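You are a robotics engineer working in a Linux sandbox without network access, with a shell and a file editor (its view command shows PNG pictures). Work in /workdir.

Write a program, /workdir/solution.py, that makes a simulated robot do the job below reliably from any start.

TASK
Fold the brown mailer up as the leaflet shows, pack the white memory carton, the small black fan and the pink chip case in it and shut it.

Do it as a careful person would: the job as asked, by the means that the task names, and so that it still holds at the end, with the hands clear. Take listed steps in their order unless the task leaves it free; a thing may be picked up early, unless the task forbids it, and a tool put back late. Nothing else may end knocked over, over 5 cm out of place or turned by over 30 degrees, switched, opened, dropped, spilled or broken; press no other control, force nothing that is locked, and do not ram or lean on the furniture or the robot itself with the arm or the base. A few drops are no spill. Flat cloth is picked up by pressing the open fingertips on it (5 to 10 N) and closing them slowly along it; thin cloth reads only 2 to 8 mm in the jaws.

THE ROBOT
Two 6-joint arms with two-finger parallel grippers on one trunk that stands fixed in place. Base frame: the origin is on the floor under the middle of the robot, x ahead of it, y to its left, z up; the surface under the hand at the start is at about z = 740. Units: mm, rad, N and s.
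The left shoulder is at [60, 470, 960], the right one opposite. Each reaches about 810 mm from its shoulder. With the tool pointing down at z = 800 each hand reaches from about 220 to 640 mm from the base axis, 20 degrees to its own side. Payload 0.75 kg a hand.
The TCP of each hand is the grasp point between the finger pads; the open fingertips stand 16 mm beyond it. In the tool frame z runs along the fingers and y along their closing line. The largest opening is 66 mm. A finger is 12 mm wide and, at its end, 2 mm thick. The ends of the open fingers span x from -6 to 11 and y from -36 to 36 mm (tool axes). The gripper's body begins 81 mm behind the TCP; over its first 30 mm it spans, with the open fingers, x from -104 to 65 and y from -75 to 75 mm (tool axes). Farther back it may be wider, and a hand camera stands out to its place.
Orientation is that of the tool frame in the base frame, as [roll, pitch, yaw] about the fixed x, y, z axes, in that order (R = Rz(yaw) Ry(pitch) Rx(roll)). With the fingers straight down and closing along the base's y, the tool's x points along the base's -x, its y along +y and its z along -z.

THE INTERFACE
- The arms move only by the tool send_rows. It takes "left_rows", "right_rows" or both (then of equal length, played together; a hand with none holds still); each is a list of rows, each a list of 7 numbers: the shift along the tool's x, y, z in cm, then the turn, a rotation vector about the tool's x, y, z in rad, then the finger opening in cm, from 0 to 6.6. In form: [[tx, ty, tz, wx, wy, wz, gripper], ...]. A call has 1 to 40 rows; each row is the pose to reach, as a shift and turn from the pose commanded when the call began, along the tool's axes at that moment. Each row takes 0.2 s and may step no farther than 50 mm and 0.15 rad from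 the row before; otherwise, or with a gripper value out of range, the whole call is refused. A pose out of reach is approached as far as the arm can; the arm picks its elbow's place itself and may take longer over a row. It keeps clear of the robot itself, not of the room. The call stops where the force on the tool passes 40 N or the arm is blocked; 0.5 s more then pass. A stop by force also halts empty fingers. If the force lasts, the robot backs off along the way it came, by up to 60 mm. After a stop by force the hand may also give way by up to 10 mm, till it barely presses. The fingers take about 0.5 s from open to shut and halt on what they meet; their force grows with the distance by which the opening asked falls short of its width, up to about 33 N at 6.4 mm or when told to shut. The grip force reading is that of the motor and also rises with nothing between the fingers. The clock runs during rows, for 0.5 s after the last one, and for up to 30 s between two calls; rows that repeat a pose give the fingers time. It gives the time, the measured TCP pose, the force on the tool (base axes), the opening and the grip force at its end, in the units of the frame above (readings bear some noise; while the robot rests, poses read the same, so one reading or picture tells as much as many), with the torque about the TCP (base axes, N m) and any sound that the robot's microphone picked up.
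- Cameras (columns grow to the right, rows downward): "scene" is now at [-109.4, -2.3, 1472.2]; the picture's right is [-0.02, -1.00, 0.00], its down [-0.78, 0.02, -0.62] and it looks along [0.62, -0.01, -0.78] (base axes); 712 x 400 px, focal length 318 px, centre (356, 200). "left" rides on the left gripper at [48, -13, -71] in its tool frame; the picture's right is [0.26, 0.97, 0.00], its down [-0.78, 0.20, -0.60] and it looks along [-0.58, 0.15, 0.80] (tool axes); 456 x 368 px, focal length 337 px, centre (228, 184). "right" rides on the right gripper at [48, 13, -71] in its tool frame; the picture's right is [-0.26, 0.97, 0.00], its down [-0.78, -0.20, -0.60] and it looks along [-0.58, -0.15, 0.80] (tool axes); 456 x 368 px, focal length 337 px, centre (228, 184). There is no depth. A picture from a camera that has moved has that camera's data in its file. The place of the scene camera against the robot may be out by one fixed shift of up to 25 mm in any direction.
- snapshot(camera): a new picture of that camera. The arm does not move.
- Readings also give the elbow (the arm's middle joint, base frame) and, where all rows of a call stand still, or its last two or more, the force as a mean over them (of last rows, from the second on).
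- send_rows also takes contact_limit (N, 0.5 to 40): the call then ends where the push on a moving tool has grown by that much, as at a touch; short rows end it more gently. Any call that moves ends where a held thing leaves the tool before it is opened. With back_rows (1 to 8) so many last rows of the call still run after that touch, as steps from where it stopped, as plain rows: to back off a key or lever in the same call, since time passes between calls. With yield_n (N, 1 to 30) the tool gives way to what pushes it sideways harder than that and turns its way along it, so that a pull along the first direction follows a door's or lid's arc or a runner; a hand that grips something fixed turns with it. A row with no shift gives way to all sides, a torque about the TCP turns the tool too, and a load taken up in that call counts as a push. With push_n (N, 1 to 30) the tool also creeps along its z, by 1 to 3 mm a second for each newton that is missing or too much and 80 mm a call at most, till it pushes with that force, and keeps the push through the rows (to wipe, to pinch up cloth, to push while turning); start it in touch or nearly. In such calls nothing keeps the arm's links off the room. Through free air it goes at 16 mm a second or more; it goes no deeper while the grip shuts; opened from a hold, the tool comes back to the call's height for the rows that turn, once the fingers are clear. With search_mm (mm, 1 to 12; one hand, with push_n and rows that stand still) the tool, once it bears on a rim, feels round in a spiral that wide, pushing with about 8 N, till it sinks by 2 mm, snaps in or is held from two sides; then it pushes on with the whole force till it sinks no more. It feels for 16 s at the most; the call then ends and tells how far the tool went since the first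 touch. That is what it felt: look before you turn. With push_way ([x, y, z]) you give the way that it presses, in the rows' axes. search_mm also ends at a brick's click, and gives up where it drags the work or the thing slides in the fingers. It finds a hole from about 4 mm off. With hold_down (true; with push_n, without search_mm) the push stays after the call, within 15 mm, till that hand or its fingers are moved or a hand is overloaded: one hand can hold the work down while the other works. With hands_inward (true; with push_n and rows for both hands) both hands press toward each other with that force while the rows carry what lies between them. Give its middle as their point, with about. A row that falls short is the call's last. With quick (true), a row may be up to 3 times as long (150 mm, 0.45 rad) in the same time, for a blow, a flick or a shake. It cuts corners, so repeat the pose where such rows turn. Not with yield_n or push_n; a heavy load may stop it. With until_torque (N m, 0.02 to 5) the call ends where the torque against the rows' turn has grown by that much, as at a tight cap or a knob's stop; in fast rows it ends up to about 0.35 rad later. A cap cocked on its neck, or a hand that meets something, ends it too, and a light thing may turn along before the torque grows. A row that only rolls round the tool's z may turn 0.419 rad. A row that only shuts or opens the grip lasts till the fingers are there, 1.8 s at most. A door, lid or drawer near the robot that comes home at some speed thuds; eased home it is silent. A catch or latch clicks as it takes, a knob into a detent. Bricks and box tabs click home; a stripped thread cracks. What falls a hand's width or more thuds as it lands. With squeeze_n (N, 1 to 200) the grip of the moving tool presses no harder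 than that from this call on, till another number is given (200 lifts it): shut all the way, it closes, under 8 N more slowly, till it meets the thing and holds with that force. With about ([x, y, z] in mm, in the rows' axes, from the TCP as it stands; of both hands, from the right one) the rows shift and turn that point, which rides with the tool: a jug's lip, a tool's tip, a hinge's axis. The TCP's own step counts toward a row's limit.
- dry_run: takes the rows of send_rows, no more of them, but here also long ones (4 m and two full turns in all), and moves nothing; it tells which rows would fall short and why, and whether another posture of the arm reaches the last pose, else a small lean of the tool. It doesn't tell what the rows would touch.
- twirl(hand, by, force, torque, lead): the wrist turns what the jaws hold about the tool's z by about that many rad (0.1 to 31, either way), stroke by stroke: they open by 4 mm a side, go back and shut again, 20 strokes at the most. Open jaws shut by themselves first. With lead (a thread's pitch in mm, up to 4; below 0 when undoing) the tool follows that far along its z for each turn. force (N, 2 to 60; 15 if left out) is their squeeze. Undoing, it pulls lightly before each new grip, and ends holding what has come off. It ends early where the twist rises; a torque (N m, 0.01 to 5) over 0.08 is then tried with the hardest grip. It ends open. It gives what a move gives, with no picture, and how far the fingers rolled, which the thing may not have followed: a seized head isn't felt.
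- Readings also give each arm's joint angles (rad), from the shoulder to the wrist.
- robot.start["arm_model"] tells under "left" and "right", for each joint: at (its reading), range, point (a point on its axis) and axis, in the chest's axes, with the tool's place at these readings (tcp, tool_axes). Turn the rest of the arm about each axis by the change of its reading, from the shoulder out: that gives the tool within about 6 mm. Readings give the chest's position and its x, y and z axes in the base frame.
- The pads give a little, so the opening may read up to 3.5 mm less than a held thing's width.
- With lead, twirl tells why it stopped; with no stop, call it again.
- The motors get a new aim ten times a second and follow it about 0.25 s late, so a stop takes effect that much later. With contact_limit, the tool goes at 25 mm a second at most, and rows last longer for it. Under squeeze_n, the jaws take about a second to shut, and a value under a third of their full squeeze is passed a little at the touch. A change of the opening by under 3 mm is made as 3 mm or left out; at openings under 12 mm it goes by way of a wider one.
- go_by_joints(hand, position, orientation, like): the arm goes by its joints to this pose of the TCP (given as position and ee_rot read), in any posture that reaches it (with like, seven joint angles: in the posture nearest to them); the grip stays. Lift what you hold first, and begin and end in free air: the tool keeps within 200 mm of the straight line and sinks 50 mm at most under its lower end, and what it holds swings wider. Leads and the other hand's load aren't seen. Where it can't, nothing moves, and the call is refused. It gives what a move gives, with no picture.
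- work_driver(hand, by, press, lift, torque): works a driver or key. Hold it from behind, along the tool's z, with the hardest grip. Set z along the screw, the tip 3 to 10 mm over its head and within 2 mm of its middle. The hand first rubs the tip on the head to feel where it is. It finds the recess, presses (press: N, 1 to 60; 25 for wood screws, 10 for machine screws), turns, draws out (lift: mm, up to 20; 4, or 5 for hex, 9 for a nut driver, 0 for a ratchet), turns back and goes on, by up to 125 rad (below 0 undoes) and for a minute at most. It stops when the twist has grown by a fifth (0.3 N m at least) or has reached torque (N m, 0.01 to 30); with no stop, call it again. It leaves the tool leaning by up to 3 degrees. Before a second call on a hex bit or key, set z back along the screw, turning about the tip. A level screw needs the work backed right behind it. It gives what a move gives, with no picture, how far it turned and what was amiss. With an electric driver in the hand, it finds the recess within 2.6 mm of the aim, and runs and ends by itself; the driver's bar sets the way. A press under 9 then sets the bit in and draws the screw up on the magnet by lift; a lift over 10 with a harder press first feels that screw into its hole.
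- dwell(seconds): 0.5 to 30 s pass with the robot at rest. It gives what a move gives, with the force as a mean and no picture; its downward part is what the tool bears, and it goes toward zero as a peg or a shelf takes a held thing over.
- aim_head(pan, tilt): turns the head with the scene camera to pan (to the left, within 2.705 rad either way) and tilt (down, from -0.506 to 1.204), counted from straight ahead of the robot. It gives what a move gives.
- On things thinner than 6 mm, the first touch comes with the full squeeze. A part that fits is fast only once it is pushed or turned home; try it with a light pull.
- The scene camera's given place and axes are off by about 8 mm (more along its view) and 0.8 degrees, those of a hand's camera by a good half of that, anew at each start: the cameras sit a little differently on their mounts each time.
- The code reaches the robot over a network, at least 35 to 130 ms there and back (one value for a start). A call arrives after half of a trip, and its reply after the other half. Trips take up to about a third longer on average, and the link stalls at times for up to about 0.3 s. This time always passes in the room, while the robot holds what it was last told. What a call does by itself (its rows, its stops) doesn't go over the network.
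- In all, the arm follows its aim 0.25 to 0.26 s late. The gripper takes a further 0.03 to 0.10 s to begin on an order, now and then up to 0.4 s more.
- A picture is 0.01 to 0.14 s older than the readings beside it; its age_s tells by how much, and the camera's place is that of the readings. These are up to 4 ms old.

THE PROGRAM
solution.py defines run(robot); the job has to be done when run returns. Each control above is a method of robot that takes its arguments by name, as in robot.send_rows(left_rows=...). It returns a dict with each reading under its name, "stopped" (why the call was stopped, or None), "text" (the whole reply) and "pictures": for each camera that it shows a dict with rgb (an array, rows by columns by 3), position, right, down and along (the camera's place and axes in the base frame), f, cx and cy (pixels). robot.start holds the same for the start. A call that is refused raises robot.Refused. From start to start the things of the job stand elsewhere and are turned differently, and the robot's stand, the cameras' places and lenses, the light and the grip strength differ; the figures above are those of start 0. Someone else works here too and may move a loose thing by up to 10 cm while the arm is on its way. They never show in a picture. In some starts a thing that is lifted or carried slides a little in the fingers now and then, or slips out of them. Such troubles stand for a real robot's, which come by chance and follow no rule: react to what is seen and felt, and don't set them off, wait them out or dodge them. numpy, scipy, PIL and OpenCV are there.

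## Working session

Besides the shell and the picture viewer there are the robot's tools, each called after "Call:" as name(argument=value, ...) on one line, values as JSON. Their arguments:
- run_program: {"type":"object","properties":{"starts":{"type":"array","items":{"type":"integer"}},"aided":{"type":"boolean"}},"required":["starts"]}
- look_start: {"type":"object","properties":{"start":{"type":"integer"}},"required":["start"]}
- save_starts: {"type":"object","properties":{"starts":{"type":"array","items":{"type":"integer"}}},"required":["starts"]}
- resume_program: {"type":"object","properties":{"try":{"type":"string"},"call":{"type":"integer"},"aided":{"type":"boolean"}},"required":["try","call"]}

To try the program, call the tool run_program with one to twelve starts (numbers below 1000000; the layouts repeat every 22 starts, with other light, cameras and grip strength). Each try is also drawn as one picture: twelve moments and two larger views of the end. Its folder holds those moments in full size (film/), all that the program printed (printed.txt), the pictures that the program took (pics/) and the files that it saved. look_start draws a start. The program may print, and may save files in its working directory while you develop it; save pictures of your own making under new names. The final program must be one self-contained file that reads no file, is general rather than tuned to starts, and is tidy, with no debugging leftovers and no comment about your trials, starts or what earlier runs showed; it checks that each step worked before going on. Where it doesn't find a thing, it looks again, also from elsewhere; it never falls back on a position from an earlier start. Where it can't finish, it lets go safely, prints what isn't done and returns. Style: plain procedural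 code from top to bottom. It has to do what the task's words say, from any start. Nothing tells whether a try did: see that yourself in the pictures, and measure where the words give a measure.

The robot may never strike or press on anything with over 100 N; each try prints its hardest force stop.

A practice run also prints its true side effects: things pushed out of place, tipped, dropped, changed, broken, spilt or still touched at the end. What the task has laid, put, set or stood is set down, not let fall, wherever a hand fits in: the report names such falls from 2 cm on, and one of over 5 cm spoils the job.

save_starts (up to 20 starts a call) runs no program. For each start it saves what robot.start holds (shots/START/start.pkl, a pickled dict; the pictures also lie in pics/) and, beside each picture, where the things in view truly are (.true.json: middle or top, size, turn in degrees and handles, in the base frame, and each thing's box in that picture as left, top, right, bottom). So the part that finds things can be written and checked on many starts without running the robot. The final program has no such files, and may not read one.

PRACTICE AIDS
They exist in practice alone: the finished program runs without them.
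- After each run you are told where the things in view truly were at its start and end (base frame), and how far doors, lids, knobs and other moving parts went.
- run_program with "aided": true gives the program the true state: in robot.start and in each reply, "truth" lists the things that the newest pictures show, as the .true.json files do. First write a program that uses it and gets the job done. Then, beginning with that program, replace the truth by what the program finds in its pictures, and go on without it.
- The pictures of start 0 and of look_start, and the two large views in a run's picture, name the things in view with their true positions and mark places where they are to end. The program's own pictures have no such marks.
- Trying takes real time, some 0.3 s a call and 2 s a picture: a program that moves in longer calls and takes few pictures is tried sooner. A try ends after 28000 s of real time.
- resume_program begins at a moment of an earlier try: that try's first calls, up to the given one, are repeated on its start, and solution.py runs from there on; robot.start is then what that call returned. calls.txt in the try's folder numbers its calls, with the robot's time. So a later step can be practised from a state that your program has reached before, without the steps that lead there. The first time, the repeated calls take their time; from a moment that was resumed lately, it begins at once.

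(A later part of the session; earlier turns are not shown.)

```bash
cd /workdir && cat src/b_mailer.py src/c_see.py
```

```text
# ---------------------------------------------------------------- the mailer
# Its frame: origin under the middle of the base, u (x) toward the lid, v (y) to the left.

CARD = 2.6


def mirrored(half):
    return half + [(u, -v) for u, v in half[::-1]]


def mailer_panels():
    """For each panel: its parent, a point and the axis of its crease, and its outline in the flat blank."""
    panels = {
        'base': (None, (0, 0), X, mirrored([(-59, 98.2), (59, 98.2)])),
        'front': ('base', (-59, 0), Y, mirrored(
            [(-111.5, 3), (-114.5, 7.5), (-122, 10.5), (-122, 95.5), (-59, 95.5)])),
        'back': ('base', (59, 0), -Y, mirrored([(59, 95.5), (121.9, 95.5)])),
        'lid': ('back', (121.9, 0), -Y, mirrored([(121.9, 87.6), (236.1, 87.6)])),
        'tuck': ('lid', (236.1, 0), -Y, mirrored(
            [(236.1, 82.5), (273, 82.5), (283, 79.7), (290.7, 72.3), (293.7, 61.5)]))}
    ear = [(62.3, 95.5), (62.3, 149.8), (104, 149.8), (119, 123), (119, 95.5)]
    sides = {
        'front ear': ('front', 95, [(-u, v) for u, v in ear[::-1]]),
        'back ear': ('back', 95, ear),
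        'wing': ('lid', 87.3, [(124.8, 87.6), (129.2, 104.6), (144.8, 122.7), (172.4, 141), (211.3, 141), (229.5, 87.6)]),
        'outer': ('base', 98.25, [(-60.5, 98.2), (-60.5, 161.4), (60.5, 161.4), (60.5, 98.2)]),
        'top': ('outer', 161.4, [(-56.5, 161.4), (-56.5, 168.1), (56.5, 168.1), (56.5, 161.4)]),
        'inner': ('top', 168.1, [(-56.5, 168.1), (-53.2, 229.2), (-42, 229.2), (-40, 231.6), (-22, 231.6), (-20, 229.2),
                                 (20, 229.2), (22, 231.6), (40, 231.6), (42, 229.2), (53.2, 229.2), (56.5, 168.1)])}
    for side, sign in SIDES.items():
        for name, (parent, v, outline) in sides.items():
            panels[side + ' ' + name] = (parent if parent in panels else side + ' ' + parent, (0, sign * v), sign * X,
                                         [(a, sign * b) for a, b in outline[::sign]])
    return panels


PANELS = mailer_panels()


def folded(angles):
    """Where each panel lies in the mailer's frame when its creases stand at these angles."""
    frames = {}
    for name, (parent, point, axis, _) in PANELS.items():
        point, R = np.r_[point, CARD / 2], spin(axis * np.radians(angles.get(name, 0.)))
        frames[name] = frames.get(parent, np.eye(4)) @ pose(R, point - R @ point)
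    return frames

# ---------------------------------------------------------------- pictures

PLATE = (195., 833.)
SEATS = {camera: np.eye(4) for camera in (*HANDS, 'scene')}
BLANK = np.array(mirrored([
    (-111, .1), (-113, 6), (-118, 9.5), (-122, 10.5), (-122, 95.5), (-119, 96), (-119, 123), (-104, 149.8),
    (-60.5, 150), (-60.5, 162.3), (-56.5, 162.3), (-56.5, 168), (-53.2, 229.2), (-42, 229.2), (-40, 231.5),
    (-22, 231.5), (-20, 229.2), (20, 229.2), (22, 231.5), (40, 231.5), (42, 229.2), (53.2, 229.2), (56.5, 168),
    (56.5, 162.3), (60.5, 162.3), (60.5, 150), (104, 149.8), (119, 123), (119, 96), (122, 95.5), (123, 88),
    (125.3, 94), (129.2, 104.6), (136, 114), (144.8, 123), (158, 132.8), (172.4, 141), (211.3, 141), (229.5, 88),
    (237, 88), (237, 82.5), (273, 82.5), (283, 79.7), (290.7, 72.3), (293.7, 61.5)]))


def nudge(x):
    return pose(spin(np.radians(x[:3])), x[3:6])


def on_table(x, y, yaw):
    return pose(turn(Z, yaw), [x, y, TABLE])


def picture(camera):
    """A new picture with its camera's pose, its brightness and its tint (card is redder than the table)."""
    shot = NOW['robot'].snapshot(camera=camera)['pictures'][camera]
    rgb = cv2.GaussianBlur(shot['rgb'].astype(np.float32), (0, 0), .7)
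    given = camera_pose(shot)
    light, tint = rgb.mean(2), np.log((rgb[..., 0] + 12) / (rgb[..., 2] + 12))
    bright = light > .45 * np.percentile(light, 80)
    grey = tint[bright & (abs(tint) < .14)]
    view = dict(camera=camera, f=shot['f'], centre=np.array([shot['cx'], shot['cy']]) - .5, given=given, rgb=rgb,
                light=light, bright=bright, tint=tint - (np.median(grey) if grey.size > 500 else .03))
    if camera in HANDS:
        view['q'] = solve(camera, given @ inverse(ARM[camera]['mount']), ARM[camera]['q'], -.1)[0]
    view['eye'] = eye(view, SEATS[camera], ARM.get(camera, {}).get('offset'))
    view['bright'] &= ~behind_plate(view)
    return view


def behind_plate(view):
    """The pixels that show the robot's own base plate."""
    v, u = np.indices(view['light'].shape)
    rays = np.dstack([(u - view['centre'][0]), (v - view['centre'][1]), np.full(u.shape, view['f'])]) @ view['eye'][:3, :3].T
    x, _, z = view['eye'][:3, 3]
    return (rays[..., 2] < 0) & (z > PLATE[1]) & ((x - PLATE[0]) * -rays[..., 2] + (z - PLATE[1]) * rays[..., 0] < 0)


def eye(view, seat, offset):
    hand = view['camera']
    return (forward(hand, view['q'] + offset) @ ARM[hand]['mount'] if hand in HANDS else view['given']) @ seat


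def project(view, C, points):
    p = (points - C[:3, 3]) @ C[:3, :3]
    return p[..., :2] / np.maximum(p[..., 2:], 1) * view['f'] + view['centre']


def from_above(view, image, corner, size, pitch, z):
    """An image of the view, resampled as a map of a level plane (rows along y, columns along x)."""
    y, x = np.mgrid[:size[1], :size[0]] * pitch
    uv = project(view, view['eye'], np.dstack([x + corner[0], y + corner[1], np.full(x.shape, z)]))
    return cv2.remap(image.astype(np.float32), uv.astype(np.float32), None, cv2.INTER_LINEAR)


def dashes(line, spacing, shortest=0.):
    """Short pieces along a line of points, each as a pair of points."""
    pieces = []
    for a, b in zip(line, line[1:]):
        length = np.linalg.norm(b - a)
        count = max(1, int(length / spacing)) if length > shortest else 0
        pieces += [[a + (b - a) * (i + 1) / (count + 1) + k * unit(b - a) for k in (0, .1)] for i in range(count)]
    return np.array(pieces)


def find_edges(image, valid, pieces, radius, least):
    """Across each projected piece, the steepest fall of the image toward its right: index, place and normal."""
    along = pieces[:, 1] - pieces[:, 0]
    normal = along[:, ::-1] * [-1, 1] / (np.linalg.norm(along, axis=1)[:, None] + 1e-9)
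    offsets = np.arange(-radius, radius + .01, .5 if radius > 6 else .25)

    def sample(layer, shift):
        uv = pieces[:, :1] + (offsets + shift)[:, None] * normal[:, None]
        return map_coordinates(layer.astype(np.float32), [uv[..., 1], uv[..., 0]], order=1)
    fall = (sample(image, -1) - sample(image, 1)) * (sample(valid, -2.5) * sample(valid, 2.5) > .9)
    best = fall.argmax(1)
    index = np.flatnonzero((fall.max(1) > least) & (best > 0) & (best < len(offsets) - 1))
    peak = np.maximum(fall - .6 * fall.max(1)[:, None], 0) * (abs(offsets - offsets[best, None]) < 2) + 1e-9
    return index, (pieces[:, 0] + (peak @ offsets / peak.sum(1))[:, None] * normal)[index], normal[index]


def fit(model, searches, spread, radii, x=None):
    """Parameters that lay the model's projected pieces on the edges found; also the misses (px) in each picture."""
    x = np.zeros(len(spread)) if x is None else x
    for radius in radii:
        found = [search(pieces, radius) for search, pieces in zip(searches, model(x))]

        def misses(x):
            return [((pieces[index, 0] - uv) * normal).sum(1) for pieces, (index, uv, normal) in zip(model(x), found)]
        scale = max(.5, radius / 5)
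        x = least_squares(lambda x: np.concatenate([miss / np.sqrt(1 + (miss / scale) ** 2 / 2) for miss in misses(x)]
                                                   + [x / spread * 2 * scale]), x, x_scale=spread, max_nfev=8).x
    return x, misses(x)


# ---------------------------------------------------------------- finding the blank, and calibrating on it

RIM = dashes(np.c_[BLANK, np.full(len(BLANK), CARD)][[0, *range(len(BLANK))[::-1]]], 5, 7)
LOOKOUTS = {'left': [((460, 340, 970), 135), ((460, 200, 1070), 0), ((260, 60, 1070), 315), ((260, 200, 1070), 90),
                     ((460, 200, 1070), 225), ((260, 340, 1070), 270)],
            'right': [((260, -140, 970), 270), ((460, -20, 1070), 0), ((260, 80, 1070), 0), ((260, 80, 1070), 135),
                      ((360, -140, 970), 180), ((460, -200, 1020), 180)]}


def rim_search(view):
    return lambda pieces, radius: find_edges(view['tint'], view['bright'], pieces, radius, .06)


def finger_rims(hand):
    """The outlines of the open fingertips as the hand's own camera sees them, in the tool frame."""
    rims = []
    for k in (-1, 1):
        low, high = (1.4, 4.1) if k != SIDES[hand] else (3.4, 3.2)
        line = np.array([(-1.65 - low, 33 * k, 0), (-1.65, 33 * k, 16), (8.6, 33 * k, 16), (8.6 + high, 33 * k, 6)])
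        rims.append(dashes(line[::k], 2.))
    return np.concatenate(rims)


def match_blank(view, near, reach, yaws):
    """The pose near a point that lays the flat blank best on the card in a picture, and its score (1 at best)."""
    pitch, half = 4., 80
    card = np.clip((view['tint'] - .11) / .04, -1, 1) * view['bright']
    corner = np.asarray(near[:2]) - reach - half * pitch
    chart = from_above(view, card, corner, [int(2 * reach / pitch) + 2 * half + 1] * 2, pitch, TABLE + CARD)
    found = []
    for yaw in yaws:
        shape = np.zeros((2 * half + 1,) * 2, np.float32)
        cv2.fillPoly(shape, [(BLANK @ turn(Z, yaw)[:2, :2].T / pitch + half).round().astype(np.int32)], 1)
        _, score, _, cell = cv2.minMaxLoc(cv2.matchTemplate(chart, shape, cv2.TM_CCORR))
        found.append((score / shape.sum(), *(corner + (np.array(cell) + half) * pitch), yaw))
    score, x, y, yaw = max(found)
    return on_table(x, y, yaw), score


def facing(hand, position, target, roll=None):
    """The tool pose that puts the hand's camera at a position and points it at a target."""
    along = unit(np.asarray(target, float) - position)
    right = unit(np.cross(along, along * [-1, -1, 0] if roll is None else turn(Z, roll)[:, 0]))
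    return pose(np.c_[right, np.cross(along, right), along], position) @ inverse(ARM[hand]['mount'])


def seen_alone(view, guess):
    """The camera's pose in the blank's frame from this picture alone, or None."""
    rough = inverse(match_blank(view, guess[:3, 3], 100, heading(guess) + np.arange(-12, 13, 3))[0]) @ view['eye']
    x, (misses,) = fit(lambda x: [project(view, nudge(x) @ rough, RIM)], [rim_search(view)],
                       np.array([3., 3, 3, 15, 15, 15]), (20, 12, 6, 3, 3))
    return nudge(x) @ rough if (abs(misses) < 1).sum() > 60 else None


def seat_by_fingers(hand, view, light):
    """The shift of a hand camera on its mount that puts the fingertips where they show."""
    shifts = np.mgrid[-16:17, -16:17, -18:19:2].reshape(3, -1).T.astype(float)
    pieces = project(view, np.eye(4), apply(inverse(ARM[hand]['mount']), finger_rims(hand)) - shifts[:, None, None])
    along = pieces[..., 1, :] - pieces[..., 0, :]
    normal = along[..., ::-1] * [-1, 1] / np.linalg.norm(along, axis=-1)[..., None]
    outside, inside = (map_coordinates(light, (pieces[..., 0, :] + k * normal).T[::-1], order=1) for k in (-3, 3))
    return shifts[(outside - inside).sum(0).argmax()]


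def fit_arms(views, box):
    """Fit the joint offsets, the cameras' seats and the blank's pose to pictures of the blank and the fingertips."""
    def unpack(x):
        return (dict(left=np.radians(x[:6]), right=np.radians(x[6:12]), scene=None),
                dict(left=nudge(x[12:18]), right=nudge(x[18:24]), scene=nudge(x[24:30])),
                box @ pose(turn(Z, x[32]), [x[30], x[31], 0]))

    def model(x):
        offsets, seats, blank = unpack(x)
        eyes = [inverse(blank) @ eye(view, seats[view['camera']], offsets[view['camera']]) for view in views]
        return ([project(view, C, RIM) for view, C in zip(views, eyes)]
                + [project(own[hand][0], ARM[hand]['mount'] @ seats[hand], fingers[hand]) for hand in HANDS])

    def rim(view):
        alone = project(view, view['alone'], RIM)
        return lambda pieces, radius: rim_search(view)(alone if radius > 3 else pieces, 3)

    def tips(hand):
        return lambda pieces, radius: find_edges(light[hand], light[hand] >= 0, pieces, min(radius, 6), 15)
    own = {hand: [view for view in views if view['camera'] == hand] for hand in HANDS}
    light = {hand: np.max([view['light'] for view in own[hand]], 0) for hand in HANDS}
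    fingers = {hand: finger_rims(hand) for hand in HANDS}
    x = np.zeros(33)
    x[15:18], x[21:24] = (seat_by_fingers(hand, own[hand][0], light[hand]) for hand in HANDS)
    spread = np.array([1.5, 1, 1, 3, 2, 3] * 2 + [.5, .5, .5, 4, 4, 4] * 2 + [.8, .8, .8, 15, 15, 15, 30, 30, 4])
    x, misses = fit(model, [*map(rim, views), *map(tips, HANDS)], spread, (100, 20, 6, 3, 3), x)
    return unpack(x), all((abs(miss) < 2).sum() > .6 * len(miss) > 12 for miss in misses)


def park(hand, **options):
    """Hold a hand clear of the mailer, with its camera on it."""
    x, y, _ = NOW['box'][:3, 3]
    swing(hand, facing(hand, [x - 80, y + 300 * SIDES[hand], 1040], [x + 25, y, TABLE + 55]), rest=2, **options)


def stand_back():
    for hand in HANDS:
        swing(hand, facing(hand, [240, 420 * SIDES[hand], 1060], [380, 80, TABLE]), grip=66, rest=2)


def find_blank():
    for pan in (.05, .35, -.25):
        take_readings(NOW['robot'].aim_head(pan=pan, tilt=.97))
        stand_back()
        view = picture('scene')
        box, score = match_blank(view, [380, 100], 280, range(-180, 180, 5))
        if score > .4:
            return view, box
    raise GiveUp('the mailer is not to be seen')


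def calibrate():
    """Find the blank and use it to learn how the arms and the cameras truly stand."""
    for _ in range(3):
        scene, box = find_blank()
        views = [scene]
        for hand in HANDS:
            for position, roll in LOOKOUTS[hand]:
                goal = facing(hand, position, apply(box, [40, 0, 0]), roll)
                if posture_for(hand, [goal])[1] < 5:
                    swing(hand, goal, rest=2)
                    views.append(picture(hand))
            stand_back()
        views.append(picture('scene'))
        for view in views:
            view['alone'] = seen_alone(view, box)
        views = [view for view in views if view['alone'] is not None]
        if all(sum(view['camera'] == camera for view in views) >= (4 if camera in HANDS else 2) for camera in SEATS):
            (offsets, seats, NOW['box']), agreed = fit_arms(views, box)
            if agreed:
                SEATS.update(seats)
                for hand, arm in ARM.items():
                    arm.update(aim=arm['aim'] - arm['offset'] + offsets[hand], offset=offsets[hand])
                return
    raise GiveUp('the pictures of the mailer do not agree')
```

```bash
cd /workdir && for f in dbg p1 p2 p3 e10 e14 e20 e21 e23 e24 e25 mk cal s0; do echo "#### $f"; cat dev/$f.py; done; cat o
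```

```text
#### dbg

# ======== dev harness
import pickle, copy
np.set_printoptions(precision=1,suppress=True,linewidth=220)
DBG=dict(n=0,S={},log=[],truth=[],A={})
OFF6={'left':np.radians([-0.7,0.02,-0.28,3.23,-0.63,-0.36]),'right':np.radians([-0.23,-0.22,0.06,0.69,0.08,-3.04])}
def say(*a): print(DBG['n'],*a,file=DBG['out'],flush=True)
class Spy:
    def __init__(s,r): s.r=r; s.start=r.start; s.Refused=r.Refused
    def __getattr__(s,k):
        def f(**kw):
            keep(); r=getattr(s.r,k)(**kw); DBG['n']+=1; note(r)
            if r.get('stopped') or 'short' in r['text']: say('STOP',r.get('stopped'),[l[:200] for l in r['text'].split('\n') if 'short' in l])
            if k=='go_by_joints': say('GO',r['t'],(np.array(r[kw['hand']+'_position'])-kw['position']),r['text'][-300:].replace('\n',' | ')[:0])
            return r
        return f
def note(r):
    if r.get('truth'):
        DBG['truth']=r['truth']; DBG['A']={t['name'][13:]:t['now'] for t in r['truth'] if 'now' in t and t['name'].startswith('brown')}
        for t in r['truth']:
            if t['name']=='brown mailer': DBG['B']=pose(turn(Z,t['yaw']+90),[t['centre'][0],t['centre'][1],740]); DBG['m']=t
def keep():
    DBG['S'][DBG['n']]=pickle.dumps((ARM,{k:v for k,v in NOW.items() if k not in('robot','reply')}))
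def mark(name): keep(); DBG['S']['@%d'%DBG['n']]=DBG['S'][DBG['n']]; say('MARK',name)
def st(h,tag='',point=TIP):
    B=NOW.get('box',DBG.get('B')); r=NOW['reply']; m=DBG['m']
    A={''.join(w[0] if w not in('wing','wall','top') else w[:2] for w in k.split()):round(v) if abs(v)>5 else v for k,v in DBG['A'].items() if abs(v)>2.9}
    say(tag,h[0],apply(inverse(B),tip(h,point)),'g',r[h+'_gripper_width'],r[h+'_grasp_force'],'F',(np.array(r[h+'_force'])@B[:3,:3]).round(0),str(A).replace("'",''),apply(inverse(B),m['centre']).round(0),round(wrapped(m['yaw']+90-heading(B))),m['tilt'],*[l for l in r['text'].split('\n') if not l.startswith(('left_','right_','t:','chest','head','left joints','right joints','stops so','stopped in','left hand out','right hand out'))])
def snap(c='scene'): return NOW['robot'].snapshot(camera=c)['pictures'][c]
def begin(robot):
    DBG['out']=open('out.txt','w'); note(robot.start); robot=Spy(robot)
    if STATE:
        DBG['n']=STATE[0]; a,n=pickle.loads(STATE[1]); ARM.update(a); NOW.update(n); NOW['robot']=robot; NOW['reply']=robot.start
        for h in HANDS: ARM[h].setdefault('adrift',True)
        if 'left_position' in robot.start: take_readings(robot.start)
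    else: connect(robot,robot.start)
    return robot
def run(robot):
    robot=begin(robot)
    try: main(robot)
    except GiveUp as e: say('GIVEUP',e); print('GIVEUP',e)
    finally: keep(); pickle.dump(DBG['S'],open('states.pkl','wb'))
#### p1
def bx(R,p,point=TIP): return NOW['box']@at(R,p,point)
def bv(v): return NOW['box'][:3,:3]@np.asarray(v,float)
def btip(h,point=TIP): return apply(inverse(NOW['box']),tip(h,point))
def sync(): NOW['box']=DBG['B']
def press(h,R,p,F,grip,point=TIP,high=90):
    p=np.array(p,float)
    place(h,[bx(R,p+Z*high,point),bx(R,p+Z*8,point)],grip=grip,squeeze_n=200)
    move(h,bx(R,p,point),step=6,push=-Z*F); st(h,'pressed',point)
def drag(h,x,y,yaw,uv=(0,30)):
    sync(); G=pose(turn(Z,yaw),[x,y,740]); R=lean(0,0,0); p=np.r_[uv,2.6]
    press(h,R,p,15,66,high=50); goal=G@at(R,p)
    F=7*unit(goal[:3,3]-tool(h)[:3,3])-Z*15
    move(h,goal,step=8,push=F); st(h,'dragged')
    move(h,pose(np.eye(3),Z*60)@tool(h)); sync(); st(h,'up'); say(NOW['box'][:3,3],heading(NOW['box']))
def low_finger(R,w=66): return np.array([3,-np.sign(R[2,1])*w/2,16])
def scoop(h,edge,az,yaw,L,tilt=5,sq=3,gap=2.5,step=8,top=40):
    R=lean(az,tilt,yaw); t=low_finger(R); n=turn(Z,az)[:,0]; e=np.r_[edge,0]-gap*n
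    press(h,R,e-Z*.5,2,66,t)
    set_grip(h,0,squeeze_n=sq,rest=3); st(h,'closed',t)
    p=btip(h,t)
    move(h,[bx(R,p+Z*z+n*(z*.15+L-np.sqrt(L*L-z*z)),t) for z in np.arange(8,top+1,8)],step=step+1,push=bv(n*4)); st(h,'raised',t)
    return R,t
def ready(h,d,push=(0,0,0),**o):
    arm=ARM[h]; q=joints(h); dq=np.linalg.solve(jacobian(h,q)[1],np.r_[d,0,0,0])
    arm['way']=np.clip(dq/np.radians(.03),-1,1)
    return send(in_small_steps({h:[forward(h,arm['q']+lead(h,q,arm['way'],np.array(push,float)))]}),**o)
def scoop(h,edge,az,yaw,L,tilt=4,sq=5,top=40,k=1.):
    R=lean(az,tilt,yaw); t=low_finger(R); n=turn(Z,az)[:,0]; e=np.r_[edge,0]-1.5*n
    press(h,R,e,1,66,t,high=60); ready(h,Z)
    set_grip(h,0,squeeze_n=sq,rest=2); st(h,'closed',t)
    p=btip(h,t)
    move(h,[bx(R,p+Z*z+n*(min(z,10)*k+z*z/2/L),t) for z in np.arange(4,top+1,4)],push=bv(n*4)); st(h,'raised',low_finger(R,ARM[h]['width']))
    return R
def arc(hinge,n,r,a,off=2):
    a=np.radians(a); return np.r_[hinge,1.3]+n*(-r*np.cos(a)-off*np.sin(a))+Z*(r*np.sin(a)-off*np.cos(a))
def offs():
    for h in HANDS: ARM[h]['aim']=ARM[h]['aim']+OFF6[h]-ARM[h]['offset']; ARM[h]['offset']=OFF6[h]
def wait(s): take_readings(NOW['robot'].dwell(seconds=s))
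def up(h,d=60,**o): move(h,pose(np.eye(3),Z*d)@aimed(h),**o)
def lidpt(th,lam,r,v):
    a,b=np.radians([th,th+lam]); return np.array([59+63*np.cos(a)+r*np.cos(b),v,1.3+63*np.sin(a)+r*np.sin(b)])
def ramp(h,goal,way,push=(0,0,0),rows=6,**o):
    arm=ARM[h]; q=solve(h,goal,joints(h))[0]; dq=np.linalg.solve(jacobian(h,q)[1],np.r_[way,0,0,0])
    arm['way']=np.clip(dq/np.radians(.03),-1,1); C=forward(h,q-arm['offset']+lead(h,q,arm['way'],np.array(push,float)))
    return send({h:[between(arm['command'],C,(i+1)/rows) for i in range(rows)]},**o)
def carry(h,x,y,yaw,**o):
    G=pose(turn(Z,yaw),[x,y,740]); move(h,G@inverse(NOW['box'])@aimed(h),step=15,**o); NOW['box']=G; st(h,'carried')
def radial(h,p,least=25):
    d=apply(NOW['box'],p)[:2]-ARM[h]['points'][0][:2]
    return np.degrees(np.arctan2(d[1],d[0]))-heading(NOW['box']),np.clip((np.linalg.norm(d)-560)/3.3,least,45)
def earpt(wall,side,e,r=38,off=10,z=32,a=None):
    s=SIDES[side]; F=folded({wall:a,side+' '+wall+' ear':e})[side+' '+wall+' ear']; k=1 if wall=='back' else -1
    return apply(F,[k*(59+z),s*(95+r),1.3-off])
def about(p,axis,deg):
    R=turn(axis,deg); p=np.array(p,float); return NOW['box']@pose(R,p-R@p)@inverse(NOW['box'])
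#### p2
def pliers(top=105):
    sync(); h='left'; v=55
    def F(a,r,z=2,side=0):
        c,s=turn(Z,a)[:2,0]; return bx(turn(Y,a-90)@lean(-90,side,-90),[-59-r*c,v,1.3+z+r*s])
    R=lean(0,32,-90); c,s=turn(Z,32)[:2,0]; E=np.array([-59-63*c,v,1.3+63*s]); n=np.array([np.cos(np.radians(32)),0,np.sin(np.radians(32))])
    G=lambda d: bx(R,E+n*(4-d*.1)+R[:,2]*d)
    swing(h,G(-70),[G(15),F(120,35)],grip=44); place(h,[G(-15),G(19)],tolerance=2); st(h,'in')
    set_grip(h,0,squeeze_n=200,rest=2); st(h,'shut')
    up(h,24,step=8); st(h,'up'); sync(); r=44
    move(h,[F(a,r) for a in (65,80,95,top)],step=12); st(h,top)
    move(h,[F(90,r)],step=15)
    move(h,[F(90,r,0,s) for s in (10,20,33)],step=15,push=-Z*4); st(h,'turned'); sync()
def raise_side(h,g,pivot,u=25):
    s=SIDES[h]; H=aimed(g); R=lean(-s*112,40,-s*22); t=low_finger(R)
    def P(a,r=112,off=1.3):
        c,n=turn(Z,a)[:2,0]; return bx(R,[u,s*(98.25+r*c+off*n),1.3+r*n-off*c],t)
    swing(h,bx(R,[u,s*265,80],t),[P(0),P(95)],grip=66)
    move(g,about([0,-s*pivot,0],s*X,np.degrees(64/(229+pivot)))@H,step=10); st(g,'tilted')
    place(h,[bx(R,[u,s*245,22],t),bx(R,[u,s*210,15],t)],tolerance=3); st(h,'under',t)
    move(g,H,step=10,push=-Z*10); st(g,'flat')
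    move(h,[P(a,np.interp(a,[7,40,90],[113,110,100])) for a in (14,20,28,36,48,60,75,90,97)],step=12); st(h,97,t)
    wait(3)
    move(h,[P(a,105) for a in (75,55,35)]+[P(35,150),bx(R,[u,s*280,140],t)],step=20); st(h,'off',t)
def roll(h,yaw=180,tag=''):
    s=SIDES[h]; R=lean(0,0,yaw); k=-s*np.sign(R[1,1]); t=[3,k*33,16]
    def A(v,z,w=66): return bx(R,[0,s*v,z],[3,k*w/2,16])
    swing(h,A(230,120),[A(62,28)],grip=66); place(h,A(215,68),tolerance=3); st(h,'at',t)
    for P in (((180,75),(150,92),(120,102),(100,104),(80,101)),((62,92),),((54,76),),((52,56),)):
        move(h,[A(*p) for p in P],step=12); st(h,P[-1],t)
    
    for v,z,w in ((54,50,54),(58,36,46),(64,24,38),(72,18,30)):
        move(h,A(v,z,w),grip=w,step=10,rest=2); st(h,(v,z,w),[3,k*w/2,16])
    move(h,bx(R,[0,s*94,23]),grip=0,rest=1,step=3,squeeze_n=200); st(h,'shut')
    for _ in range(3):
        if ARM[h]['width']<10: break
        set_grip(h,0,rest=3); st(h,'shut')
    mark('shut')
    set_grip(h,0,rest=3,squeeze_n=6); st(h,'light')
    for z in (17,12):
        move(h,bx(R,[0,s*94,z]),rest=2,step=4,push=-Z*5); st(h,z)
#### p3
def lidframe(lam,th=88): return folded({'back':th,'lid':lam})['lid']
def wingpt(side,w,lam,r=68,d=36,off=6):
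    return apply(folded({'back':88,'lid':lam,side+' wing':w})[side+' wing'],[121.9+r,SIDES[side]*(87.3+d),1.3-off])
def tuckpose(lam,phi,v,yaw,side=0,d=14,az=90):
    F=folded({'back':88,'lid':lam,'tuck':phi})['tuck']
    return at(turn(Y,90-88-lam-phi)@lean(az,side,yaw),apply(F,[236.1+d,v,1.3]))
def vpose(lam,yaw,w=30,psi=33,d1=29,lift=0,v=0):
    R=turn(Y,90-88-lam+psi)@lean(0,0,yaw); k=np.sign((R.T@turn(Y,90-88-lam+psi)@X)[1])
    return at(R,apply(lidframe(lam),[236.1-d1+lift,v,0]),[3,k*w/2,16])
#### e10
def main(robot):
    offs(); sync(); h='left'
    R=lean(199,4,109); t=low_finger(R); n=turn(Z,199)[:,0]
    p=btip(h,t)*[1,1,0]; set_grip(h,24,squeeze_n=10,rest=3); st(h,'closed',low_finger(R,ARM[h]['width'])); mark('closed')
    t=low_finger(R,24); p=p+21*n
    Rf=lambda a: lean(199,min(25,4+1.5*a),109)
    def P(a):
        r=np.interp(a,[0,10,35,75],[p[0]-59,p[0]-59,140,140]); c,s=turn(Z,a)[:2,0]
        return bx(Rf(a),[59+r*c,np.interp(a,[0,10,35],[p[1],p[1],110]),p[2]+r*s],t)
    for A in ((3,6,9),(12,15),(18,21),(24,27),(30,33),(36,39),(42,45)):
        move(h,[P(a) for a in A],step=5,rest=0); st(h,A[-1],low_finger(Rf(A[-1]),ARM[h]['width']))
        if DBG['A']['back wall']+DBG['A']['lid']<3: break
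    mark('up'); snap()
#### e14
def main(robot):
    sync(); h='left'; g='right'; r=86
    R=lean(55,30,55); move(g,[bx(R,[-28,-30,15]),bx(R,[-70,-110,70])])
    carry(h,372,170,-10); sync()
    p=[-80,-40,2.6]; az,t=radial(g,p,30); R=lean(az,t,az); press(g,R,p,15,0,high=50)
    def L(b):
        c,s=turn(Z,b)[:2,0]; return bx(lean(180,np.interp(b,[0,60],[0,8]),90),[-59+178*c+np.interp(b,[0,60],[0,12]),48,178*s+89])
    for A in ((8,16),(24,32),(40,48),(56,64)):
        move(h,[L(b) for b in A],step=12); st(h,A[-1])
    mark('lifted'); snap(); wait(5); st(h,'dwelt')
    up(g,10); move(g,bx(R,[-110,-80,70])); st(h,'free')
    move(h,[L(b) for b in (48,32,16,0)],step=15); st(h,'down'); sync(); mark('down'); snap()
    p=[-20,-45,2.6]; az,t=radial(g,p,30); R=lean(az,t,az); press(g,R,p,20,66,high=70)
    def P(a):
        ab=np.interp(a,[10,60,110,150],[90,78,78,76]); lag=np.interp(a,[10,80,105,130],[0,11,11,8])
        return bx(lean(180,90-ab+lag,90),lidpt(a,ab-a,r,48))
    move(h,[P(a) for a in range(5,96,15)]+[P(104)],step=12,push=bv([-3,0,0])); st(h,104)
    move(h,P(120),step=12,push=bv([-3,0,-4])); st(h,120)
    move(g,[bx(R,np.array(p)+[0,-5,20]),bx(R,[-40,-120,80]),bx(R,[-70,-170,130])]); st(h,'free')
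    move(h,[P(a) for a in (135,145,150)],step=10,push=-Z*6); st(h,150)
    wait(10); st(h,'dwelt')
    R=lean(180,12,90); move(h,[P(a) for a in (140,120)]+[bx(R,lidpt(100,-22,r,48))],step=15); st(h,'back'); sync()
    carry(h,400,170,-20); mark('carried')
    set_grip(h,66,rest=2); st(h,'open'); p=btip(h); R=lean(0,0,90)
    move(h,[bx(R,p+[15,30,10]),bx(R,[p[0]+15,170,p[2]+10]),bx(R,[-60,200,170])]); st(h,'off'); sync(); mark('off'); snap(); st(h)
#### e20
def main(robot):
    h='left'; g='right'; r=86
    NOW['box']=pose(turn(Z,heading(DBG['B'])),NOW['box'][:3,3]+bv([-11,1,0]))
    NOW['box']=pose(turn(Z,-3),[420,180,740]); R=lean(180,25,90)
    move(h,bx(R,lidpt(96,-30,r,48)+[0,0,20]),step=15); st(h,'carried')
    up(h,-18,step=8); st(h,'lowered')
    set_grip(h,66,rest=2); st(h,'open'); p=btip(h)
    move(h,[bx(R,p+[0,30,5]),bx(R,[p[0],170,p[2]+10]),bx(lean(0,0,90),[-60,200,170])]); sync(); st(h,'off'); mark('off'); snap()
    pliers(); carry(h,405,150,-25,push=-Z*10); sync(); mark('held'); snap()
    h='right'
    for wall,R,e0,z in (('back',lean(75,42,150),-50,22),('front',lean(85,28,150),0,32)):
        P=lambda e,**k: bx(R,earpt(wall,h,e,a=90,**{'z':z,'r':40,**k}))
        if wall=='back': swing(h,P(e0,off=30,r=110,z=70),[P(0),P(150)],grip=0)
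        else: move(h,[P(0,off=22,r=75,z=90)])
        place(h,P(e0,off=22),tolerance=3); st(h,'at')
        for A in (np.arange(e0,61,20),(80,100),(120,135),(150,),(156,)):
            move(h,[P(e) for e in A],step=12); st(h,A[-1])
        wait(8); st(h,'dwelt')
        move(h,[P(e,off=12) for e in (140,120,100,80,60)]+[P(40,off=15,r=50)],step=20); st(h,'back'); mark(wall)
        if wall=='back':
            R=lean(90,45,150)
            move(h,[bx(R,p) for p in ([85,-130,14],[85,-84,12])]); st(h,'behind')
            move(h,bx(R,[64,-84,12]),step=8,push=bv(-X*4)); st(h,'pushed')
            move(h,[bx(R,p) for p in ([80,-90,14],[80,-170,30],[20,-200,90])]); st(h,'left it'); mark('restored')
    move(h,bx(R,[-10,-220,110])); snap()
    raise_side('right','left',229); mark('raised')
    carry('left',345,100,0,push=-Z*10); sync(); mark('carried')
    roll('right')
    set_grip(h,40,rest=3); st(h,'open'); up(h,70); st(h,'up'); snap(h); snap()
#### e21
def main(robot):
    sync(); h='right'
    for wall,R,e0,z in (('front',lean(85,28,150),0,32),):
        P=lambda e,**k: bx(R,earpt(wall,h,e,a=90,**{'z':z,'r':40,**k}))
        swing(h,P(0,off=22,r=75,z=90),[P(0),P(150)],grip=0)
        place(h,P(e0,off=22),tolerance=3); st(h,'at')
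        for A in ((0,20,40,60,80,100,120,135),(150,)):
            move(h,[P(e) for e in A],step=12); st(h,A[-1])
        wait(8); st(h,'dwelt')
        move(h,[P(e,off=12) for e in (140,120,100,80,60)]+[P(40,off=15,r=50)],step=20); st(h,'back'); mark(wall)
    move(h,bx(R,[-10,-220,110])); snap()
    raise_side('right','left',229); mark('raised'); sync()
    carry('left',345,100,0,push=-Z*5); sync(); mark('carried')
    roll('right')
    set_grip(h,40,rest=3); st(h,'open'); up(h,70); st(h,'up'); snap(h); snap()
#### e23
def main(robot):
    h='left'; g='right'; s=1
    set_grip(g,0,squeeze_n=200,rest=3); sync(); ARM[g]['aim']=joints(g); st(g,'hold')
    set_grip(h,24,rest=2); move(h,aimed(h)@pose(np.eye(3),-Z*75)); st(h,'let go'); sync()
    carry(g,365,105,-5,push=-Z*5); sync()
    R=lean(-85,28,-115); P=lambda e,**k: bx(R,earpt('front',h,e,a=86,**{'z':28,'r':40,**k}))
    swing(h,P(0,off=22,r=75,z=90),[P(0),P(150)],grip=0)
    place(h,P(0,off=22),tolerance=3); st(h,'at')
    for A in ((0,20,40,60,80,100,120,135),(150,156)):
        move(h,[P(e) for e in A],step=12); st(h,A[-1])
    wait(8); st(h,'dwelt')
    move(h,[P(e,off=12) for e in (140,120,100,80,60)]+[P(60,off=15,r=90,z=60)],step=20); st(h,'back'); mark('front')
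    R=lean(-90,48,-150); P=lambda e,**k: bx(lean(np.interp(e,[50,150],[-88,-72]),np.interp(e,[50,120],[46,40]),-150),earpt('back',h,e,a=88,**{'z':20,'r':42,'off':6,**k}))
    swing(h,bx(R,[60,215,70]),[bx(R,[115,122,16]),P(50),P(150)])
    place(h,[bx(R,[118,175,25]),bx(R,[118,122,17])],tolerance=3); st(h,'at')
    move(h,[bx(R,[95,130,17]),bx(R,[70,137,17]),P(25),P(50)],step=12); st(h,50)
    for A in ((75,100,120,135),(150,156)):
        move(h,[P(e) for e in A],step=12); st(h,A[-1])
    wait(8); st(h,'dwelt')
    move(h,[P(e,off=12) for e in (140,120,100,80)]+[bx(R,[20,190,50])],step=20); st(h,'back'); mark('back'); snap()
    raise_side(h,g,99); mark('raised'); sync()
    roll(h,180)
    set_grip(h,0,squeeze_n=200,rest=2); mark('locked')
    set_grip(h,40,rest=3); st(h,'open'); up(h,80); st(h,'up'); snap(h); snap(); mark('up')
#### e24
def wing(h,g):
    s=SIDES[h]; sync(); lam=DBG['A']['lid']; say('lam',lam)
    T=lambda lam,b=0: NOW['box']@tuckpose(lam,0,-s*45,s*90,45,d=25,az=s*90)@pose(np.eye(3),-Z*b)
    swing(g,T(lam,75),[T(0)],grip=66); place(g,T(lam),tolerance=3,squeeze_n=200); set_grip(g,0,rest=3); st(g,'tuck')
    move(g,T(0),step=10,push=-Z*5); st(g,'upright')
    R=lean(-s*80,70,-s*80); P=lambda w,**k: bx(R,wingpt(h,w,0,**k))
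    w0=min(DBG['A'].get(h+' lid wing',0),0)-5
    swing(h,P(w0,d=110,off=25),[P(-20),P(158)],grip=0); place(h,P(w0,off=18),tolerance=3); st(h,'at')
    for A in ((0,20,40,60),(80,100,120),(140,),(158,)):
        move(h,[P(w) for w in A],step=12); st(h,A[-1])
    snap(); wait(10); st(h,'dwelt')
    move(h,[P(w,off=10) for w in (140,120,100,80,60)]+[P(50,off=15,d=110)],step=20); st(h,'back'); mark(h+' wing')
    return T
def main(robot):
    sync(); h='left'; g='right'; anchor(h); st(h,'anchored')
    roll(h,180); mark('rolled')
    set_grip(h,40,rest=3); st(h,'open'); up(h,90); move(h,bx(lean(0,0,180),[-20,220,150])); st(h,'up')
    set_grip(g,0,rest=2,squeeze_n=200)
    carry(g,360,85,-5); sync()
    set_grip(g,40,rest=3); up(g,90); move(g,bx(lean(0,0,180),[-20,-200,170])); st(g,'up'); snap(); mark('free')
    T=wing('left','right'); set_grip(g,66,rest=2); move(g,[T(0,80),pose(np.eye(3),bv([-60,-100,-40]))@T(0,80)]); st(g,'off'); snap(); mark('swap')
    wing('right','left'); mark('wings'); snap()
#### e25
def main(robot):
    h='left'; g='right'; sync()
    T=lambda l,p,d=22,v=30: NOW['box']@tuckpose(l,p,v,-90,0,d=d,az=-90)
    set_grip(h,50,rest=2); sync(); lam=DBG['A']['lid']
    move(h,T(lam,0),step=20); place(h,T(lam,0),tolerance=3); set_grip(h,0,rest=3)
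    move(h,T(0,0),step=10); carry(h,402,100,0); sync()
    R=lean(85,55,85); t=[8,0,16]
    swing(g,bx(R,[0,-130,100],t),grip=56); place(g,bx(R,[0,-94,72],t),tolerance=1.5); move(g,bx(R,[0,-94,64],t),step=6,push=-Z*7); st(g,'hold',t)
    move(h,[T(*a) for a in ((0,0),(-3,15),(-5,30),(-8,50),(-12,70),(-16,90),(-20,108))],step=12,push=-Z*2); st(h,108)
    move(h,[T(*a) for a in ((-10,98),(5,83),(20,68),(34,54))],step=12,push=-Z*2); st(h,'on')
    set_grip(h,40,rest=3); move(h,aimed(h)@pose(np.eye(3),-Z*45))
    up(h,75); sync(); snap(); st(h,'up'); mark('tucked')
    lam=DBG['A']['lid']; phi=DBG['A']['tuck flap']; w=54; v=35
    def C(l,p,t,lift=0): return bx(turn(Y,-t)@lean(0,0,-90),apply(folded({'back':90,'lid':l,'tuck':p})['tuck'],[236.1+30,v,0])+Z*lift,[3,-w/2-1,16])
    def D(l,t,ww): return bx(turn(Y,-t)@lean(0,0,-90),apply(folded({'back':90,'lid':l})['lid'],[121.9+62,v,0]),[3,ww/2+1,16])
    f=[3,-w/2-1,16]
    swing(h,C(lam,phi,10,42),[C(70,115,15)],grip=w); place(h,C(lam,phi,0,10),tolerance=2); st(h,'over',f)
    for A in (((lam,phi,0),(lam+10,phi+16,0)),((28,90,0),),((40,108,0),),((50,115,5),),((60,115,10),),((68,115,15),)):
        move(h,[C(*l) for l in A],step=8); st(h,A[-1],f)
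    mark('in'); snap()
    move(h,D(69,12,w),step=8); st(h,'rear',f)
    move(h,D(70,0,66),grip=66,step=8); st(h,'open',[3,34,16])
    for l in (78,85,91): move(h,D(l,0,66),step=5,push=-Z*4); st(h,l,[3,34,16])
    mark('home'); up(h,70); st(h,'up'); move(g,[bx(R,[0,-100,80],t),bx(R,[0,-200,130],t)]); snap(); st(h,'free'); wait(10); snap(); st(h,'later'); snap(h)
#### mk
# mk.py files... [@run:call]: build solution.py (dev), with the state at that call embedded
import sys,pickle,glob,base64,os
S=None; src=''
for a in sys.argv[1:]:
    if a[0]=='@':
        r,n=a[1:].split(':'); L=pickle.load(open(glob.glob(f'/workdir/runs/{r}_*')[0]+'/states.pkl','rb')); S=(int(n),L.get('@'+n,L[int(n)]))
    else: src+=open((glob.glob(f'/workdir/src/{a}*.py')+glob.glob(f'/workdir/dev/{a}.py'))[0]).read()+'\n'
open('/workdir/solution.py','w').write(src+'import base64\nSTATE=pickle.loads(base64.b64decode(%r))\n'%base64.b64encode(pickle.dumps(S)))
#### cal
exec(open('/workdir/dev/geo.py').read()); exec(open('/workdir/src/c_see.py').read())
import time,glob
np.set_printoptions(precision=2)
for d in sys.argv[1:]:
    views,box,B,A=pickle.load(open(glob.glob(f'/workdir/runs/{d}')[0]+'/views.pkl','rb')); ARM.update(A)
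    for v in views:
        for k in ('rgb','light','tint'): v[k]=v[k].astype(np.float32)
        v['bright']&=~behind_plate(v)
    t=time.time(); box,score=match_blank(views[0],[380,100],280,range(-180,180,5)); print(d,box[:2,3],heading(box),score,B[:2,3],heading(B),time.time()-t)
    for v in views: v['alone']=seen_alone(v,box)
    print([v['camera'] for v in views if v['alone'] is None],time.time()-t)
    good=[v for v in views if v['alone'] is not None]
    (off,seat,bl),m=fit_arms(good,box)
    print(bl[:2,3],heading(bl),time.time()-t)
    for h in SEATS: print(h,np.degrees(off[h]) if h in HANDS else '',np.degrees(turn_vector(seat[h][:3,:3])),seat[h][:3,3])
    print(m)
#### s0
def main(robot):
    import time
    for hand in HANDS:
        shot=robot.start['pictures'][hand]
        ARM[hand]['mount']=inverse(ARM[hand]['read'])@pose(squared_up(np.array([shot['right'], shot['down'], shot['along']]).T), shot['position'])
        say(hand,ARM[hand]['mount'][:3,3])
    say('clock',time.time())
    take_readings(robot.aim_head(pan=.05,tilt=.97))
    for hand in HANDS: park(hand); say('pics',type(NOW['reply'].get('pictures')),list(NOW['reply'].get('pictures',{})))
    views=[picture('scene')]
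    box,score=match_blank(views[0],[380,100],280,range(-180,180,5)); say(box[:3,3],heading(box),score,DBG['B'][:3,3],heading(DBG['B']))
    for hand in HANDS:
        for position,roll in LOOKOUTS[hand]:
            swing(hand,facing(hand,position,apply(box,[40,0,0]),roll),rest=2)
            views.append(picture(hand)); v=views[-1]; say(hand,(inverse(ARM[hand]['read'])@v['given'])[:3,3],np.degrees(v['q']-ARM[hand]['q']),np.degrees(ARM[hand]['q']-ARM[hand]['aim']))
        park(hand)
    views.append(picture('scene'))
    say('clock',time.time(),NOW['reply']['t'])
    pickle.dump(([{k:(v.astype(np.float16) if k in('rgb','light','tint') else v) for k,v in w.items()} for w in views],box,DBG['B'],ARM),open('views.pkl','wb'))
#!/bin/bash
for d in $(ls -d /workdir/runs/${1}* | tail -${N:-1}); do echo $d; cut -c1-${W:-260} $d/out.txt; done
```

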